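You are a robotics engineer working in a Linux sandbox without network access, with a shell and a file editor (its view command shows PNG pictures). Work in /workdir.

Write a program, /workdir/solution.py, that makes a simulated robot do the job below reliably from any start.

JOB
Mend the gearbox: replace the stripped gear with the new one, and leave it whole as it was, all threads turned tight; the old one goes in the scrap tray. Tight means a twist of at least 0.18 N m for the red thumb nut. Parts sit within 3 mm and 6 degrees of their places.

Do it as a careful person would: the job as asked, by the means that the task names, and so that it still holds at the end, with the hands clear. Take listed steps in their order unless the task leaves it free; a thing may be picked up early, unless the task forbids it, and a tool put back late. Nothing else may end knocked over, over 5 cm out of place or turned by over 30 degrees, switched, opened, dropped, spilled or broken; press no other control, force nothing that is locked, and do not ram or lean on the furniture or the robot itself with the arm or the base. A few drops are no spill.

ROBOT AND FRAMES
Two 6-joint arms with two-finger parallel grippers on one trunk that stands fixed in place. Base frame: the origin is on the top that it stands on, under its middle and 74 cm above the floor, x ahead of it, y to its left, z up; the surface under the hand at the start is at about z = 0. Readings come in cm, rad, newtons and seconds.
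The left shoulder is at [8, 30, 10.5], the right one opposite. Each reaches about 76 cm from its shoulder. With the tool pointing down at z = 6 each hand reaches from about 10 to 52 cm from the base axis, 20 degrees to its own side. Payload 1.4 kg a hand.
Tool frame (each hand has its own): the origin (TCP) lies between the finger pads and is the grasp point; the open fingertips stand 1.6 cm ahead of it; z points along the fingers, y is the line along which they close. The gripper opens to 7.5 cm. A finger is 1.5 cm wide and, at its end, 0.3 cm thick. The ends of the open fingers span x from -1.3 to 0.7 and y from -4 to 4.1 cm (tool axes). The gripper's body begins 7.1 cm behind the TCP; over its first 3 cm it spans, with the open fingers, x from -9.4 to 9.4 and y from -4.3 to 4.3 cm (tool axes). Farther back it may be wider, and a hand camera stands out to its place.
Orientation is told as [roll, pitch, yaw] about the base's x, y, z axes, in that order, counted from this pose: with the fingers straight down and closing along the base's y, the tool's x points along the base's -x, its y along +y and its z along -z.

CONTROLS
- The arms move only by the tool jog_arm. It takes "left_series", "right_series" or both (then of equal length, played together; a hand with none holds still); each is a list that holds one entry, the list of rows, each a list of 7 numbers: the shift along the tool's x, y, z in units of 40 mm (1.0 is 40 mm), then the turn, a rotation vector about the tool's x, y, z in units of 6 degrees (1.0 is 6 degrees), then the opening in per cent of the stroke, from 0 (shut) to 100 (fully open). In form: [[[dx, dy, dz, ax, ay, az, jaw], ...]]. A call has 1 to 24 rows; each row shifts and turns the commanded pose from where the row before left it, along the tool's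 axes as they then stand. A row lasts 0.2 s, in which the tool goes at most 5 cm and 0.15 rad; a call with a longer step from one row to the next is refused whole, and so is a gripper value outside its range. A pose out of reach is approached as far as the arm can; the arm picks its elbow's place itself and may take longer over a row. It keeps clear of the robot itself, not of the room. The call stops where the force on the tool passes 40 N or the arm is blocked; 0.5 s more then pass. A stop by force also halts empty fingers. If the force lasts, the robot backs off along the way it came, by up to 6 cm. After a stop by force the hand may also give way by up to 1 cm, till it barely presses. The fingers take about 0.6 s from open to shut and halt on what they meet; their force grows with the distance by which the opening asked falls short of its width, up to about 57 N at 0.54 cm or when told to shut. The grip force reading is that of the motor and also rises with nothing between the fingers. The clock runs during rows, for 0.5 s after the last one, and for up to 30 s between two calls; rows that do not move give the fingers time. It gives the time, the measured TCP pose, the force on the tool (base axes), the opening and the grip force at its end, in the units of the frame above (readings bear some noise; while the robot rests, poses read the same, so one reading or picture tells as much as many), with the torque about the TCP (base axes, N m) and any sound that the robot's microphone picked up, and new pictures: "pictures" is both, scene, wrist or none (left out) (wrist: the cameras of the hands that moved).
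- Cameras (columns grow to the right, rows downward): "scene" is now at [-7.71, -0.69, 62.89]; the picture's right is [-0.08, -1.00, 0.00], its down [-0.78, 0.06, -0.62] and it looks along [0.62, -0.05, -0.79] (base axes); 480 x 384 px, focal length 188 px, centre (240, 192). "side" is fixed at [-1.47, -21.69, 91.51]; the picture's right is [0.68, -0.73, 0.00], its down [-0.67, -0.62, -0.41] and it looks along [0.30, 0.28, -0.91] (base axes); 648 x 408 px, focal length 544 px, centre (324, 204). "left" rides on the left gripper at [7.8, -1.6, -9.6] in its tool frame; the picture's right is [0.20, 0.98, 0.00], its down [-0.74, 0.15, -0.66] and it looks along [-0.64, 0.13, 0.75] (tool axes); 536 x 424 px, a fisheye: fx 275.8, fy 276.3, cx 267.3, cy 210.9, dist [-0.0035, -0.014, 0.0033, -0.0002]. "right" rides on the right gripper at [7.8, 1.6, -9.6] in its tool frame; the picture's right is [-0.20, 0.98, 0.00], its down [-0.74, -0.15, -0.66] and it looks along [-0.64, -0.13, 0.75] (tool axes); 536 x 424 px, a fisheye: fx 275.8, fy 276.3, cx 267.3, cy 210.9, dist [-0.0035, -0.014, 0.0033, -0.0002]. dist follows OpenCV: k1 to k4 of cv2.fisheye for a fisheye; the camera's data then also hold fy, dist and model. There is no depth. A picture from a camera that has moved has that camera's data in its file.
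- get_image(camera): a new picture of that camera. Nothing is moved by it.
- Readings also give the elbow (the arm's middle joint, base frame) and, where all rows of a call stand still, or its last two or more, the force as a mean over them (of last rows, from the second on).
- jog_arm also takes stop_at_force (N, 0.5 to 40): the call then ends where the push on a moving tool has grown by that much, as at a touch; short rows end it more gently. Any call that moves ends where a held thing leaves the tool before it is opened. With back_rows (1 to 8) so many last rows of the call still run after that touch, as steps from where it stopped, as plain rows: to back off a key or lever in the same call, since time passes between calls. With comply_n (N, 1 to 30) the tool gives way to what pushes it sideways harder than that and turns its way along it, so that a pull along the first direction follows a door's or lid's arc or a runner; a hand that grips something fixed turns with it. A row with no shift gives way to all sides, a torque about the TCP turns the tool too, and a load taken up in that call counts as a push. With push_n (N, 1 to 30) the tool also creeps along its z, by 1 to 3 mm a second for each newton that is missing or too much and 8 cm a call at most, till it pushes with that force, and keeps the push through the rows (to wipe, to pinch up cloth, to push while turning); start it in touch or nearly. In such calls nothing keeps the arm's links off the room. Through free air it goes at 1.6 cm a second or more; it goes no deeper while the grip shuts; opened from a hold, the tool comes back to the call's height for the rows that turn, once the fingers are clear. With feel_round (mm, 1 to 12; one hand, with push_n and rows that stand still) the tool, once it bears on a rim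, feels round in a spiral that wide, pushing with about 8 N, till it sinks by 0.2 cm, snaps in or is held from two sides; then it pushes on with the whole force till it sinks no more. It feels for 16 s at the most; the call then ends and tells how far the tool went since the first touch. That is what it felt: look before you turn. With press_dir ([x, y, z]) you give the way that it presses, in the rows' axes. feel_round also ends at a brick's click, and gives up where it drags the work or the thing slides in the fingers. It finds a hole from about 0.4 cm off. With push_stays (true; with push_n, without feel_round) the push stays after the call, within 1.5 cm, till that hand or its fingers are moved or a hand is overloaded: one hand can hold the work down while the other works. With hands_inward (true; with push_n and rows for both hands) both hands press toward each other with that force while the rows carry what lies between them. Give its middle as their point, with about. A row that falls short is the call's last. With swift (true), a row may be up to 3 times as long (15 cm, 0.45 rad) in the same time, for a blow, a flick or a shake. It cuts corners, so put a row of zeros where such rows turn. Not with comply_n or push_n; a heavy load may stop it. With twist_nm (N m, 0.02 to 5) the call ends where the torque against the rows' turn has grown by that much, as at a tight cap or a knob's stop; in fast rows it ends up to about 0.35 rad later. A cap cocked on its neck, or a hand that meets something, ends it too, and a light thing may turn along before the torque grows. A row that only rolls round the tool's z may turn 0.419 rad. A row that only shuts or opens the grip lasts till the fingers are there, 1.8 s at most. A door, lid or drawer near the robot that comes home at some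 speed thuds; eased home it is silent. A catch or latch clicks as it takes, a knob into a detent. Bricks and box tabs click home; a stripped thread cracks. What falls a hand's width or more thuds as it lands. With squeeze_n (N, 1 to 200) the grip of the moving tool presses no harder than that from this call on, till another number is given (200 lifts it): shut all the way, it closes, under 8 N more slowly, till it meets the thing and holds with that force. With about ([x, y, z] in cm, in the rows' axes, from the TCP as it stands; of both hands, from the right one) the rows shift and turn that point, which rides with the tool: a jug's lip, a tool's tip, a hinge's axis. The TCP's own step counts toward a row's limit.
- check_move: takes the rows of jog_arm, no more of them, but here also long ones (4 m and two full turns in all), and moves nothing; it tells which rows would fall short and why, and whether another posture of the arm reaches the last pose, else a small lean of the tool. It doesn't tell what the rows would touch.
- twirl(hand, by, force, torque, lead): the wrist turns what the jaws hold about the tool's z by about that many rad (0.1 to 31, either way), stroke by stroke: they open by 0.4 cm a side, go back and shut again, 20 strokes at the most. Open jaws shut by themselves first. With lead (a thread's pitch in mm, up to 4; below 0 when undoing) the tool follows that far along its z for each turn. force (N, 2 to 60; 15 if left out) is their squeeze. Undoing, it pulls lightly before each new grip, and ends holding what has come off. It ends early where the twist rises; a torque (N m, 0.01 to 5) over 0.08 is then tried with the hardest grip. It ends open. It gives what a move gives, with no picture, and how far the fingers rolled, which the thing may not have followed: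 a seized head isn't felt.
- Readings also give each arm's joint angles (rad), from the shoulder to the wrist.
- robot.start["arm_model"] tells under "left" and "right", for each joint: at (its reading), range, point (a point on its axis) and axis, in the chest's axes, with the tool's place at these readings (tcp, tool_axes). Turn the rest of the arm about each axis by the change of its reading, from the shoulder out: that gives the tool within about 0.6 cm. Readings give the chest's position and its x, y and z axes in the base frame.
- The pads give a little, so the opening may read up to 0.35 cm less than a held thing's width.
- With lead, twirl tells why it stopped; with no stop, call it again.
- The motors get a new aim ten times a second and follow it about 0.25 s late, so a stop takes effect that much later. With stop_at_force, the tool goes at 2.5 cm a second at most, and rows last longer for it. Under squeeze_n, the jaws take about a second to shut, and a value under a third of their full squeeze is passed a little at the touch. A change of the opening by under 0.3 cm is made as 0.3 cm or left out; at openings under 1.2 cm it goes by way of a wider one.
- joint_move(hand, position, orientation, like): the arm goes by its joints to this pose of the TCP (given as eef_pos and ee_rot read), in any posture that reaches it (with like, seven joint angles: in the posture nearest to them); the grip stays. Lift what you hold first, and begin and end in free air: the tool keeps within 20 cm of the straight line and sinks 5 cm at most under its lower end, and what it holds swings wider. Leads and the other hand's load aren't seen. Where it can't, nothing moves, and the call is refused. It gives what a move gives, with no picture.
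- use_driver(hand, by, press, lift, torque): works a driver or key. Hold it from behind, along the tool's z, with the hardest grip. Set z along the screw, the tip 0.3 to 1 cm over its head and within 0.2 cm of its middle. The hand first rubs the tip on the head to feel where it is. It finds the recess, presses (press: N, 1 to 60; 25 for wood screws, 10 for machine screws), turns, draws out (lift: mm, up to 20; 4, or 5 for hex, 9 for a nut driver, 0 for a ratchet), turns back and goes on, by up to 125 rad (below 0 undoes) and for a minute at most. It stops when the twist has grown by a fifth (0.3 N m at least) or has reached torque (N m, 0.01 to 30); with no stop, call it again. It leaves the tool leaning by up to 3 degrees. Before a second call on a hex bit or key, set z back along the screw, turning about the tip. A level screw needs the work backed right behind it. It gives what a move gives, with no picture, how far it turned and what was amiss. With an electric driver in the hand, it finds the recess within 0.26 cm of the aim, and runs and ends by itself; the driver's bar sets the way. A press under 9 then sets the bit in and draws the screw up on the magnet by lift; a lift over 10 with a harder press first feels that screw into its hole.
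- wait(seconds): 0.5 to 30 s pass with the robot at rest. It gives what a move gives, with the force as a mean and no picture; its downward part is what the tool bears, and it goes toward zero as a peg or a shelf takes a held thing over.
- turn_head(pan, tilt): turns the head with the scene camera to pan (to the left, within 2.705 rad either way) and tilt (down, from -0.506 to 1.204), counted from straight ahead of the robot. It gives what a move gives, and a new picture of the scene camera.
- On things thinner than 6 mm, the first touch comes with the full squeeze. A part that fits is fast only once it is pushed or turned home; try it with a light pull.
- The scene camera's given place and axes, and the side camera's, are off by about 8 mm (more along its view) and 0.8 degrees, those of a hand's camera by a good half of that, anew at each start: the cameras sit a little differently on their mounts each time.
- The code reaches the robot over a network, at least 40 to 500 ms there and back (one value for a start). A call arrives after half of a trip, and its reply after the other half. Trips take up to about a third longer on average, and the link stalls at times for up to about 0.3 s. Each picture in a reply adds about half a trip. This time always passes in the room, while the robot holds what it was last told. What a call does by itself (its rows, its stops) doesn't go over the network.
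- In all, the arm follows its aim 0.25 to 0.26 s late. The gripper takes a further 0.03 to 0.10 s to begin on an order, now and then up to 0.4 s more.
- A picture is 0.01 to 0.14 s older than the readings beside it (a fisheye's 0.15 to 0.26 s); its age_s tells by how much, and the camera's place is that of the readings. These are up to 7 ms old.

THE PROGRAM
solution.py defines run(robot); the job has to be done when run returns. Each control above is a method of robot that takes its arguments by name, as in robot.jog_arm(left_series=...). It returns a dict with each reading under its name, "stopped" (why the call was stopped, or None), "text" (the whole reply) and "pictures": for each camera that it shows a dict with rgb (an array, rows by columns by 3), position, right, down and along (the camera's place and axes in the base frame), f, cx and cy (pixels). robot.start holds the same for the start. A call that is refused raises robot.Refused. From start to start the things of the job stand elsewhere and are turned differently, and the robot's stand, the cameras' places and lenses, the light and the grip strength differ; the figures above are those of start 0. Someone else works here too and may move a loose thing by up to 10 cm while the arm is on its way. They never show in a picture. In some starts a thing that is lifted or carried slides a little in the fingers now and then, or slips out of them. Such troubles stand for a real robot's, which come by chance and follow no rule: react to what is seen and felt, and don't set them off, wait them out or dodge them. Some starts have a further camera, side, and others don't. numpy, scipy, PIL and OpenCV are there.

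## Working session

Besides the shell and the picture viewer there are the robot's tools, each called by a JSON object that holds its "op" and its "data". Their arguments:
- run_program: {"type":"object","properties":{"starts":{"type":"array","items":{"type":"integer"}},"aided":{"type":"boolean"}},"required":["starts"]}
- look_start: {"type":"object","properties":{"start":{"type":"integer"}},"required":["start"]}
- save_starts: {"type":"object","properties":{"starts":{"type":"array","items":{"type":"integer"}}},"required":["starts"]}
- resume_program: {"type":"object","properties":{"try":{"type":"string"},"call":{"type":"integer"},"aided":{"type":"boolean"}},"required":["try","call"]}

Start 0 reads:
time_s: 0.0
left_eef_pos: [39.69, 29.51, 11.24]
left_ee_rot: [-0.008, 0.016, 0.002]
left_force: [-0.2, -0.1, 0.2]
left_ft_torque: [-0.04, -0.02, 0.01]
left_width: 7.5
left_grasp_force: 0.1
left_joint angles: [0.009, 0.442, 0.0, 1.337, 1.379, 1.562, 0.01]
left_elbow: [19.28, 29.91, 34.41]
right_eef_pos: [39.69, -29.56, 11.91]
right_ee_rot: [0.005, 0.034, -0.001]
right_force: [-0.3, 0.5, -0.7]
right_ft_torque: [0.01, 0.04, -0.01]
right_width: 7.5
right_grasp_force: 0.0
right_joint angles: [0.009, 0.459, 0.0, 1.288, 1.428, 1.564, 0.009]
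right_elbow: [19.7, -29.91, 34.21]
chest position: [0.01, 0.01, 10.51]
chest axes: [[1.0, 0.0, 0.0], [0.0, 1.0, 0.0], [0.0, 0.0, 1.0]]
head pan, tilt: [-0.082, 0.902]
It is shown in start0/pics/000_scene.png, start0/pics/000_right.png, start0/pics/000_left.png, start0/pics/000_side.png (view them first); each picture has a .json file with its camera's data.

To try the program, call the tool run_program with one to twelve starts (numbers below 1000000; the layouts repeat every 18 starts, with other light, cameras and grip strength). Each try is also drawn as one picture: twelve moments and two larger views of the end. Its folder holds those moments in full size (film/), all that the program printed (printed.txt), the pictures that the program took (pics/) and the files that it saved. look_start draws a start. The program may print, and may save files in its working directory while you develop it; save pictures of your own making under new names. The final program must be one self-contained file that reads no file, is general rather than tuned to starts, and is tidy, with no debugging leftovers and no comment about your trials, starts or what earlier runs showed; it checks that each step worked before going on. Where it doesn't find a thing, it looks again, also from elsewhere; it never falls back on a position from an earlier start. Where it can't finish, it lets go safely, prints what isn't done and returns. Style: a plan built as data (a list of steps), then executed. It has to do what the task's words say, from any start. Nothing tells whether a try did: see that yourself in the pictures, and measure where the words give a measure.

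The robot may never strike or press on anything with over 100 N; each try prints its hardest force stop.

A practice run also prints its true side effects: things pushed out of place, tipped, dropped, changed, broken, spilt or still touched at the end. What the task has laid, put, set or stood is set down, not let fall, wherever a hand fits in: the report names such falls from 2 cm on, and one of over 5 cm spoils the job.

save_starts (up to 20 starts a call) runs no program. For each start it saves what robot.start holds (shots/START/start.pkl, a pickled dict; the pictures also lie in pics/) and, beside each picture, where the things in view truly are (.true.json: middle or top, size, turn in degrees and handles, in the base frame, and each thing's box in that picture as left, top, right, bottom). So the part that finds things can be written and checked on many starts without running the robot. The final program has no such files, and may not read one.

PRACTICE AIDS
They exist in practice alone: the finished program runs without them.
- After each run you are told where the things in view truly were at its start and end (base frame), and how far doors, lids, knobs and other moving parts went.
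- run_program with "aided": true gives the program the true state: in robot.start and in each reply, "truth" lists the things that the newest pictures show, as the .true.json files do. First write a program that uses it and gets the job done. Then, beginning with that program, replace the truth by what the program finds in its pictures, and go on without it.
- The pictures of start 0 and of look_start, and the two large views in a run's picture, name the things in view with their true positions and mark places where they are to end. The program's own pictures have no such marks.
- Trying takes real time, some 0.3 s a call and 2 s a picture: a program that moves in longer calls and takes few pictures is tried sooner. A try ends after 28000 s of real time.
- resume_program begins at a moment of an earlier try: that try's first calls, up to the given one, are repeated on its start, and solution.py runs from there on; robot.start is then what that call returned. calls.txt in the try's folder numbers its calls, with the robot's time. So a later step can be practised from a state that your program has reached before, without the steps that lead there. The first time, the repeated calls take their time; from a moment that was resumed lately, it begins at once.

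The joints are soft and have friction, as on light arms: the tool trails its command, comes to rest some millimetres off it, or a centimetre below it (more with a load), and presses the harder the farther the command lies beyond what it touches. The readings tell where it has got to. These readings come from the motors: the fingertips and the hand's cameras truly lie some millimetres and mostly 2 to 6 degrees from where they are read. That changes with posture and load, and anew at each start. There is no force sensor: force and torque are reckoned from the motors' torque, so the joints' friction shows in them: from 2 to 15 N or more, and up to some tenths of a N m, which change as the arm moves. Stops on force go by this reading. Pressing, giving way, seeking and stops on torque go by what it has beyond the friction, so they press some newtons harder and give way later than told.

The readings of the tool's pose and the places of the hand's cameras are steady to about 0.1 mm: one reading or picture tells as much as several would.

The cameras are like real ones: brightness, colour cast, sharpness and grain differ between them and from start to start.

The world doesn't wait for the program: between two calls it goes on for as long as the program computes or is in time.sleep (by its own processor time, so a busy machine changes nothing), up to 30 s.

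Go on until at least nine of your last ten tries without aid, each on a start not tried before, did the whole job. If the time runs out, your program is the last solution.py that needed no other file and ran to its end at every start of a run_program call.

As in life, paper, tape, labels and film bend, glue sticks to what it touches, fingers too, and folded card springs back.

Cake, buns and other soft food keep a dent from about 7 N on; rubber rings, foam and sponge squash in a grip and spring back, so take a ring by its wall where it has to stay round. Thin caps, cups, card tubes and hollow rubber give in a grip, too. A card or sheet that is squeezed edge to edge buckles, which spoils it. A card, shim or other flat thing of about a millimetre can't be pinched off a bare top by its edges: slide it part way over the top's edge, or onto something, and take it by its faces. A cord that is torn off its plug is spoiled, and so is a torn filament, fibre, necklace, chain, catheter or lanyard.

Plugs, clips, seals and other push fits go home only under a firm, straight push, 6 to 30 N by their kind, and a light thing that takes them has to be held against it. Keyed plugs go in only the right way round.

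```bash
cd /workdir; ls -laR . | head -50; for f in start0/pics/*.json; do echo $f; cat $f; echo; done; nproc; free -g; python3 -c "import sys, numpy, scipy, cv2, PIL; print(sys.version, numpy.__version__, scipy.__version__, cv2.__version__, PIL.__version__)"; pip list 2>/dev/null
```

```text
.:
total 16
drwxr-xr-x  4 agent agent 4096 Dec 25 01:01 .
drwxr-xr-x 22 root  root  4096 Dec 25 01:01 ..
drwxr-xr-x  2 agent agent 4096 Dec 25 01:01 pics
drwxr-xr-x  3 agent agent 4096 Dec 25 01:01 start0

./pics:
total 8
drwxr-xr-x 2 agent agent 4096 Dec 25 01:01 .
drwxr-xr-x 4 agent agent 4096 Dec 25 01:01 ..

./start0:
total 12
drwxr-xr-x 3 agent agent 4096 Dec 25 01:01 .
drwxr-xr-x 4 agent agent 4096 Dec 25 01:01 ..
drwxr-xr-x 2 agent agent 4096 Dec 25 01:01 pics

./start0/pics:
total 1308
drwxr-xr-x 2 agent agent   4096 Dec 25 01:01 .
drwxr-xr-x 3 agent agent   4096 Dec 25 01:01 ..
-rw-r--r-- 1 agent agent    270 Jan  1  1970 000_left.json
-rw-r--r-- 1 agent agent 288298 Jan  1  1970 000_left.png
-rw-r--r-- 1 agent agent    274 Jan  1  1970 000_right.json
-rw-r--r-- 1 agent agent 335904 Jan  1  1970 000_right.png
-rw-r--r-- 1 agent agent    195 Jan  1  1970 000_scene.json
-rw-r--r-- 1 agent agent 278393 Jan  1  1970 000_scene.png
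-rw-r--r-- 1 agent agent    196 Jan  1  1970 000_side.json
-rw-r--r-- 1 agent agent 403091 Jan  1  1970 000_side.png
start0/pics/000_left.json
{"position": [32.05, 27.9, 21.02], "right": [-0.2054, 0.9786, -0.0042], "down": [0.7493, 0.16, 0.6427], "along": [0.6297, 0.1289, -0.7661], "f": 275.8, "cx": 267.3, "cy": 210.9, "fy": 276.3, "dist": [-0.0035, -0.014, 0.0033, -0.0002], "model": "fisheye", "age_s": 0.224}
start0/pics/000_right.json
{"position": [32.15, -28.01, 21.88], "right": [0.204, 0.9789, -0.0008], "down": [0.7603, -0.1579, 0.6302], "along": [0.6167, -0.1292, -0.7764], "f": 275.8, "cx": 267.3, "cy": 210.9, "fy": 276.3, "dist": [-0.0035, -0.014, 0.0033, -0.0002], "model": "fisheye", "age_s": 0.243}
start0/pics/000_scene.json
{"position": [-7.71, -0.69, 62.89], "right": [-0.0827, -0.9966, 0.0], "down": [-0.7823, 0.0649, -0.6195], "along": [0.6174, -0.0513, -0.785], "f": 188.5, "cx": 240.0, "cy": 192.0, "age_s": 0.033}
start0/pics/000_side.json
{"position": [-1.47, -21.69, 91.51], "right": [0.6787, -0.7344, 0.0], "down": [-0.6683, -0.6176, -0.4148], "along": [0.3046, 0.2815, -0.9099], "f": 544.2, "cx": 324.0, "cy": 204.0, "age_s": 0.017}
2
               total        used        free      shared  buff/cache   available
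Mem:               3           0           3           0           0           3
Swap:              0           0           0
3.13.15 (main, Aug  5 2026, 12:25:43) [GCC 15.3.0] 2.3.5 1.16.1 4.12.0 12.3.0
```

View /workdir/start0/pics/000_scene.png

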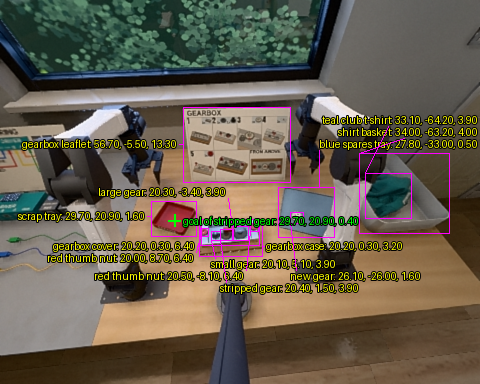

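View /workdir/start0/pics/000_right.png

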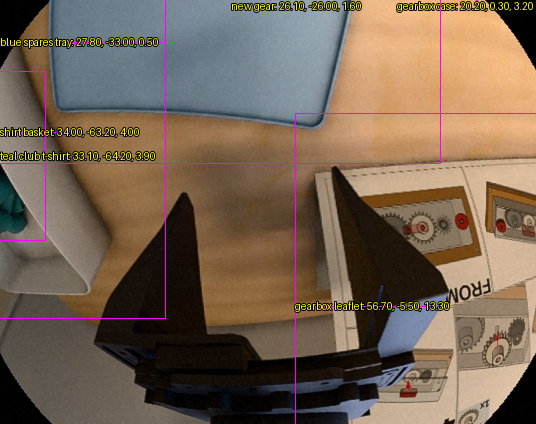

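View /workdir/start0/pics/000_left.png

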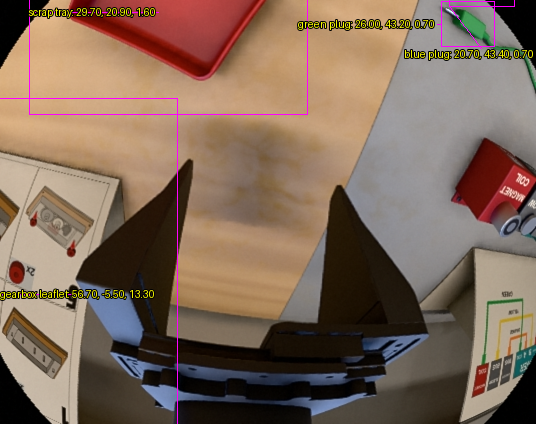

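View /workdir/start0/pics/000_side.png

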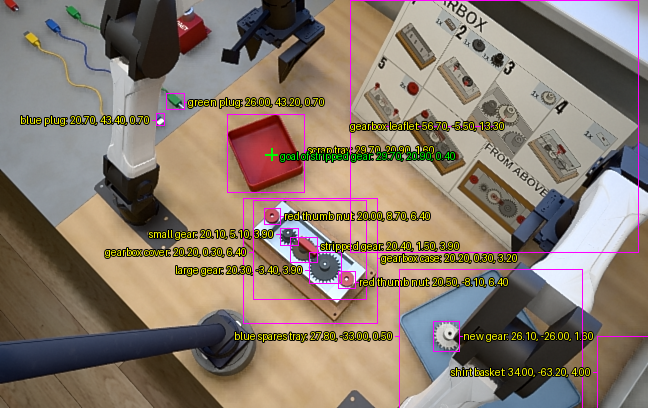

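{"op": "save_starts", "data": {"starts": [0,1,2,3,4,5,6,7,8,9,10,11,12,13,14,15,16,17]}}

```text
shots/0: start.pkl, pics/000_scene.true.json, pics/000_right.true.json, pics/000_left.true.json, pics/000_side.true.json
shots/1: start.pkl, pics/000_scene.true.json, pics/000_right.true.json, pics/000_left.true.json, pics/000_side.true.json
shots/2: start.pkl, pics/000_scene.true.json, pics/000_right.true.json, pics/000_left.true.json, pics/000_side.true.json
shots/3: start.pkl, pics/000_scene.true.json, pics/000_right.true.json, pics/000_left.true.json, pics/000_side.true.json
shots/4: start.pkl, pics/000_scene.true.json, pics/000_right.true.json, pics/000_left.true.json, pics/000_side.true.json
shots/5: start.pkl, pics/000_scene.true.json, pics/000_right.true.json, pics/000_left.true.json, pics/000_side.true.json
shots/6: start.pkl, pics/000_scene.true.json, pics/000_right.true.json, pics/000_left.true.json, pics/000_side.true.json
shots/7: start.pkl, pics/000_scene.true.json, pics/000_right.true.json, pics/000_left.true.json, pics/000_side.true.json
shots/8: start.pkl, pics/000_scene.true.json, pics/000_right.true.json, pics/000_left.true.json, pics/000_side.true.json
shots/9: start.pkl, pics/000_scene.true.json, pics/000_right.true.json, pics/000_left.true.json, pics/000_side.true.json
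shots/10: start.pkl, pics/000_scene.true.json, pics/000_right.true.json, pics/000_left.true.json, pics/000_side.true.json
shots/11: start.pkl, pics/000_scene.true.json, pics/000_right.true.json, pics/000_left.true.json, pics/000_side.true.json
shots/12: start.pkl, pics/000_scene.true.json, pics/000_right.true.json, pics/000_left.true.json, pics/000_side.true.json
shots/13: start.pkl, pics/000_scene.true.json, pics/000_right.true.json, pics/000_left.true.json, pics/000_side.true.json
shots/14: start.pkl, pics/000_scene.true.json, pics/000_right.true.json, pics/000_left.true.json, pics/000_side.true.json
shots/15: start.pkl, pics/000_scene.true.json, pics/000_right.true.json, pics/000_left.true.json, pics/000_side.true.json
shots/16: start.pkl, pics/000_scene.true.json, pics/000_right.true.json, pics/000_left.true.json, pics/000_side.true.json
shots/17: start.pkl, pics/000_scene.true.json, pics/000_right.true.json, pics/000_left.true.json, pics/000_side.true.json
```

{"op": "look_start", "data": {"start": 1}}

```text
time_s: 0.0
left_eef_pos: [39.68, 29.53, 11.26]
left_ee_rot: [-0.01, 0.016, 0.002]
left_force: [0.5, -0.3, -0.9]
left_ft_torque: [0.05, -0.04, 0.02]
left_width: 7.49
left_grasp_force: 0.0
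left_joint angles: [0.009, 0.44, 0.0, 1.339, 1.379, 1.56, 0.009]
left_elbow: [19.2, 29.91, 34.42]
right_eef_pos: [39.72, -29.55, 11.88]
right_ee_rot: [0.007, 0.033, -0.003]
right_force: [-0.3, 0.4, 0.1]
right_ft_torque: [-0.01, 0.01, 0.0]
right_width: 7.49
right_grasp_force: 0.1
right_joint angles: [0.009, 0.461, 0.0, 1.286, 1.428, 1.564, 0.012]
right_elbow: [19.71, -29.9, 34.21]
chest position: [-0.01, -0.0, 10.5]
chest axes: [[1.0, 0.0, 0.0], [0.0, 1.0, 0.0], [0.0, 0.0, 1.0]]
head pan, tilt: [-0.202, 1.038]
pictures: runs/002_start1/pics/000_scene.png, runs/002_start1/pics/000_right.png, runs/002_start1/pics/000_left.png, runs/002_start1/pics/000_side.png
```

```bash
cd /workdir; ls -R shots/0; cat shots/0/pics/000_scene.true.json; echo; cat shots/0/pics/000_side.true.json; echo; python3 -c "
import pickle
s=pickle.load(open('shots/0/start.pkl','rb'))
for k,v in s.items():
    if k=='pictures':
        for c,p in v.items(): print(c,{a:(b.shape if a=='rgb' else b) for a,b in p.items()})
    else: print(k,repr(v))
"
```

```text
shots/0:
pics
start.pkl

shots/0/pics:
000_left.json
000_left.png
000_left.true.json
000_right.json
000_right.png
000_right.true.json
000_scene.json
000_scene.png
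000_scene.true.json
000_side.json
000_side.png
000_side.true.json
{"time_s": 0.0, "things": [{"name": "gearbox case", "centre": [20.2, 0.3, 3.2], "size": [21.6, 11.2, 6.4], "yaw": -89.0, "tilt": 0, "foot_top_z": [0.0, 6.4], "box": [199, 219, 262, 256]}, {"name": "small gear", "centre": [20.1, 5.1, 3.9], "size": [3.2, 3.1, 2.4], "yaw": -89.0, "tilt": 0, "foot_top_z": [2.7, 5.1], "box": [211, 231, 220, 240]}, {"name": "large gear", "centre": [20.3, -3.4, 3.9], "size": [5.6, 5.5, 2.4], "yaw": -89.0, "tilt": 0, "foot_top_z": [2.7, 5.1], "box": [232, 226, 248, 240]}, {"name": "new gear", "centre": [26.1, -26.0, 1.6], "size": [4.8, 4.7, 2.4], "yaw": -102.0, "tilt": 0, "foot_top_z": [0.4, 2.8], "box": [290, 212, 303, 223]}, {"name": "gearbox cover", "centre": [20.2, 0.3, 6.4], "size": [19.2, 7.4, 2.3], "yaw": -89.0, "tilt": 0, "foot_top_z": [5.2, 7.5], "box": [201, 219, 259, 245]}, {"name": "red thumb nut", "centre": [20.0, 8.7, 6.4], "size": [2.6, 2.6, 1.4], "yaw": -89.0, "tilt": 0, "foot_top_z": [5.7, 7.1], "box": [200, 228, 208, 236]}, {"name": "red thumb nut", "centre": [20.5, -8.1, 6.4], "size": [2.6, 2.6, 1.4], "yaw": -89.0, "tilt": 0, "foot_top_z": [5.7, 7.1], "box": [250, 223, 258, 231]}, {"name": "stripped gear", "centre": [20.4, 1.5, 3.9], "size": [4.8, 4.5, 2.4], "yaw": -80.0, "tilt": 0, "foot_top_z": [2.7, 5.1], "box": [220, 229, 233, 240]}, {"name": "scrap tray", "top": [29.7, 20.9, 0.4], "size": [12.4, 10.4], "yaw": -113.0}, {"name": "scrap tray", "centre": [29.7, 20.9, 1.6], "size": [13.0, 11.0, 3.2], "yaw": -113.0, "tilt": 0, "foot_top_z": [0.0, 3.2], "box": [151, 201, 196, 236]}, {"name": "blue spares tray", "centre": [27.8, -33.0, 0.5], "size": [25.0, 20.0, 1.0], "yaw": -110.0, "tilt": 0, "foot_top_z": [0.0, 1.0], "box": [278, 187, 334, 237]}, {"name": "green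 plug", "centre": [26.0, 43.2, 0.7], "size": [1.6, 1.4, 5.2], "yaw": 180.0, "tilt": 90, "foot_top_z": [0.0, 1.4]}, {"name": "blue plug", "centre": [20.7, 43.4, 0.7], "size": [1.6, 1.4, 4.7], "yaw": -180.0, "tilt": 90, "foot_top_z": [0.0, 1.4]}, {"name": "gearbox leaflet", "centre": [56.7, -5.5, 13.3], "size": [42.0, 19.3, 26.5], "yaw": -94.0, "tilt": 0, "foot_top_z": [0.0, 26.5], "box": [183, 107, 290, 182]}, {"name": "shirt basket", "centre": [34.0, -63.2, 4.0], "size": [34.0, 26.0, 8.0], "yaw": 180.0, "tilt": 0, "foot_top_z": [0.0, 8.0], "box": [359, 153, 449, 233]}, {"name": "teal club t-shirt", "centre": [33.1, -64.2, 3.9], "corners": [[22.9, -57.9, 1.1], [29.3, -72.7, 1.4], [44.0, -71.0, 0.8], [35.9, -54.2, 1.0]], "top_z": 13.2, "own_corners": [[41.2, -64.7, 0.6], [33.6, -66.5, 0.5], [31.5, -54.4, 0.5], [39.2, -71.5, 0.7]], "lies_open": 0.17, "neck": [23.9, -58.9, 0.6], "box": [365, 173, 411, 218]}]}
{"time_s": 0.0, "things": [{"name": "gearbox case", "centre": [20.2, 0.3, 3.2], "size": [21.6, 11.2, 6.4], "yaw": -89.0, "tilt": 0, "foot_top_z": [0.0, 6.4], "box": [243, 198, 377, 323]}, {"name": "small gear", "centre": [20.1, 5.1, 3.9], "size": [3.2, 3.1, 2.4], "yaw": -89.0, "tilt": 0, "foot_top_z": [2.7, 5.1], "box": [280, 228, 298, 245]}, {"name": "large gear", "centre": [20.3, -3.4, 3.9], "size": [5.6, 5.5, 2.4], "yaw": -89.0, "tilt": 0, "foot_top_z": [2.7, 5.1], "box": [309, 252, 341, 283]}, {"name": "new gear", "centre": [26.1, -26.0, 1.6], "size": [4.8, 4.7, 2.4], "yaw": -102.0, "tilt": 0, "foot_top_z": [0.4, 2.8], "box": [433, 321, 459, 351]}, {"name": "gearbox cover", "centre": [20.2, 0.3, 6.4], "size": [19.2, 7.4, 2.3], "yaw": -89.0, "tilt": 0, "foot_top_z": [5.2, 7.5], "box": [253, 200, 366, 299]}, {"name": "red thumb nut", "centre": [20.0, 8.7, 6.4], "size":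 [2.6, 2.6, 1.4], "yaw": -89.0, "tilt": 0, "foot_top_z": [5.7, 7.1], "box": [264, 208, 280, 224]}, {"name": "red thumb nut", "centre": [20.5, -8.1, 6.4], "size": [2.6, 2.6, 1.4], "yaw": -89.0, "tilt": 0, "foot_top_z": [5.7, 7.1], "box": [338, 271, 355, 288]}, {"name": "stripped gear", "centre": [20.4, 1.5, 3.9], "size": [4.8, 4.5, 2.4], "yaw": -80.0, "tilt": 0, "foot_top_z": [2.7, 5.1], "box": [290, 237, 317, 262]}, {"name": "scrap tray", "top": [29.7, 20.9, 0.4], "size": [12.4, 10.4], "yaw": -113.0}, {"name": "scrap tray", "centre": [29.7, 20.9, 1.6], "size": [13.0, 11.0, 3.2], "yaw": -113.0, "tilt": 0, "foot_top_z": [0.0, 3.2], "box": [227, 114, 304, 192]}, {"name": "blue spares tray", "centre": [27.8, -33.0, 0.5], "size": [25.0, 20.0, 1.0], "yaw": -110.0, "tilt": 0, "foot_top_z": [0.0, 1.0], "box": [399, 269, 582, 408]}, {"name": "green plug", "centre": [26.0, 43.2, 0.7], "size": [1.6, 1.4, 5.2], "yaw": 180.0, "tilt": 90, "foot_top_z": [0.0, 1.4], "box": [166, 93, 184, 109]}, {"name": "blue plug", "centre": [20.7, 43.4, 0.7], "size": [1.6, 1.4, 4.7], "yaw": -180.0, "tilt": 90, "foot_top_z": [0.0, 1.4], "box": [156, 113, 164, 125]}, {"name": "gearbox leaflet", "centre": [56.7, -5.5, 13.3], "size": [42.0, 19.3, 26.5], "yaw": -94.0, "tilt": 0, "foot_top_z": [0.0, 26.5], "box": [350, 0, 638, 252]}, {"name": "shirt basket", "centre": [34.0, -63.2, 4.0], "size": [34.0, 26.0, 8.0], "yaw": 180.0, "tilt": 0, "foot_top_z": [0.0, 8.0], "box": [597, 336, 648, 408]}, {"name": "teal club t-shirt", "centre": [33.1, -64.2, 3.9], "corners": [[22.9, -57.9, 1.1], [29.3, -72.7, 1.4], [44.0, -71.0, 0.8], [35.9, -54.2, 1.0]], "top_z": 13.2, "own_corners": [[41.2, -64.7, 0.6], [33.6, -66.5, 0.5], [31.5, -54.4, 0.5], [39.2, -71.5, 0.7]], "lies_open": 0.17, "neck": [23.9, -58.9, 0.6]}]}
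stopped None
text 'time_s: 0.0\nleft_eef_pos: [39.69, 29.51, 11.24]\nleft_ee_rot: [-0.008, 0.016, 0.002]\nleft_force: [-0.2, -0.1, 0.2]\nleft_ft_torque: [-0.04, -0.02, 0.01]\nleft_width: 7.5\nleft_grasp_force: 0.1\nleft_joint angles: [0.009, 0.442, 0.0, 1.337, 1.379, 1.562, 0.01]\nleft_elbow: [19.28, 29.91, 34.41]\nright_eef_pos: [39.69, -29.56, 11.91]\nright_ee_rot: [0.005, 0.034, -0.001]\nright_force: [-0.3, 0.5, -0.7]\nright_ft_torque: [0.01, 0.04, -0.01]\nright_width: 7.5\nright_grasp_force: 0.0\nright_joint angles: [0.009, 0.459, 0.0, 1.288, 1.428, 1.564, 0.009]\nright_elbow: [19.7, -29.91, 34.21]\nchest position: [0.01, 0.01, 10.51]\nchest axes: [[1.0, 0.0, 0.0], [0.0, 1.0, 0.0], [0.0, 0.0, 1.0]]\nhead pan, tilt: [-0.082, 0.902]'
time_s 0.0
left_eef_pos [39.69, 29.51, 11.24]
left_ee_rot [-0.008, 0.016, 0.002]
left_force [-0.2, -0.1, 0.2]
left_ft_torque [-0.04, -0.02, 0.01]
left_width 7.5
left_grasp_force 0.1
left_joint angles [0.009, 0.442, 0.0, 1.337, 1.379, 1.562, 0.01]
left_elbow [19.28, 29.91, 34.41]
right_eef_pos [39.69, -29.56, 11.91]
right_ee_rot [0.005, 0.034, -0.001]
right_force [-0.3, 0.5, -0.7]
right_ft_torque [0.01, 0.04, -0.01]
right_width 7.5
right_grasp_force 0.0
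right_joint angles [0.009, 0.459, 0.0, 1.288, 1.428, 1.564, 0.009]
right_elbow [19.7, -29.91, 34.21]
chest position [0.01, 0.01, 10.51]
chest axes [[1.0, 0.0, 0.0], [0.0, 1.0, 0.0], [0.0, 0.0, 1.0]]
head pan, tilt [-0.082, 0.902]
scene {'position': array([-7.71, -0.69, 62.89]), 'right': array([-0.0827, -0.9966,  0.    ]), 'down': array([-0.7823,  0.0649, -0.6195]), 'along': array([ 0.6174, -0.0513, -0.785 ]), 'f': 188.5, 'cx': 240.0, 'cy': 192.0, 'age_s': 0.033, 'rgb': (384, 480, 3)}
right {'position': array([ 32.15, -28.01,  21.88]), 'right': array([ 2.040e-01,  9.789e-01, -8.000e-04]), 'down': array([ 0.7603, -0.1579,  0.6302]), 'along': array([ 0.6167, -0.1292, -0.7764]), 'f': 275.8, 'cx': 267.3, 'cy': 210.9, 'fy': 276.3, 'dist': array([-0.0035, -0.014 ,  0.0033, -0.0002]), 'model': 'fisheye', 'age_s': 0.243, 'rgb': (424, 536, 3)}
left {'position': array([32.05, 27.9 , 21.02]), 'right': array([-0.2054,  0.9786, -0.0042]), 'down': array([0.7493, 0.16  , 0.6427]), 'along': array([ 0.6297,  0.1289, -0.7661]), 'f': 275.8, 'cx': 267.3, 'cy': 210.9, 'fy': 276.3, 'dist': array([-0.0035, -0.014 ,  0.0033, -0.0002]), 'model': 'fisheye', 'age_s': 0.224, 'rgb': (424, 536, 3)}
side {'position': array([ -1.47, -21.69,  91.51]), 'right': array([ 0.6787, -0.7344,  0.    ]), 'down': array([-0.6683, -0.6176, -0.4148]), 'along': array([ 0.3046,  0.2815, -0.9099]), 'f': 544.2, 'cx': 324.0, 'cy': 204.0, 'age_s': 0.017, 'rgb': (408, 648, 3)}
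arm_model {'left': {'at': [0.00908, 0.44122, 0.0, 1.33727, 1.37951, 1.56277, 0.01134], 'range': [[-2.58309, 3.01942], [-1.53589, 2.05949], [0.0, 0.0], [0.03491, 3.05433], [-1.53589, 1.53589], [0.03491, 3.10669], [-2.05949, 2.05949]], 'point': [[6.0, 30.0, -4.09], [8.0, 29.98, 0.0], [8.0, 29.98, 0.0], [19.28, 29.88, 23.87], [44.49, 29.65, 24.69], [48.31, 29.61, 17.23], [44.3, 29.62, 13.76]], 'axis': [[0.0, 0.0, -1.0], [0.0091, 1.0, 0.0], [0.0, 0.0, 0.0], [0.0091, 1.0, 0.0], [0.0091, 1.0, 0.0], [0.9998, -0.0091, -0.0165], [0.0166, 0.008, 0.9998]], 'slides': [False, False, False, False, False, False, False], 'tcp': [39.69, 29.51, 0.74], 'tool_axes': [[-0.9999, -0.0021, 0.0166], [-0.0023, 1.0, -0.0079], [-0.0166, -0.008, -0.9998]]}, 'right': {'at': [0.0082, 0.45972, 0.0, 1.2877, 1.42768, 1.56451, 0.00942], 'range': [[-2.58309, 3.01942], [-1.53589, 2.05949], [0.0, 0.0], [0.03491, 3.05433], [-1.53589, 1.53589], [0.03491, 3.10669], [-2.05949, 2.05949]], 'point': [[6.0, -30.0, -4.09], [8.0, -29.98, 0.0], [8.0, -29.98, 0.0], [19.71, -29.89, 23.66], [44.89, -29.68, 25.27], [48.59, -29.65, 17.74], [44.52, -29.66, 14.34]], 'axis': [[0.0, 0.0, 1.0], [-0.0081, 1.0, 0.0], [0.0, 0.0, 0.0], [-0.0081, 1.0, 0.0], [-0.0081, 1.0, 0.0], [-0.9994, -0.0081, 0.0335], [-0.0335, 0.006, -0.9994]], 'slides': [False, False, False, False, False, False, False], 'tcp': [39.68, -29.58, 1.4], 'tool_axes': [[-0.9994, 0.0012, 0.0335], [0.0014, 1.0, 0.006], [-0.0335, 0.006, -0.9994]]}}
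```

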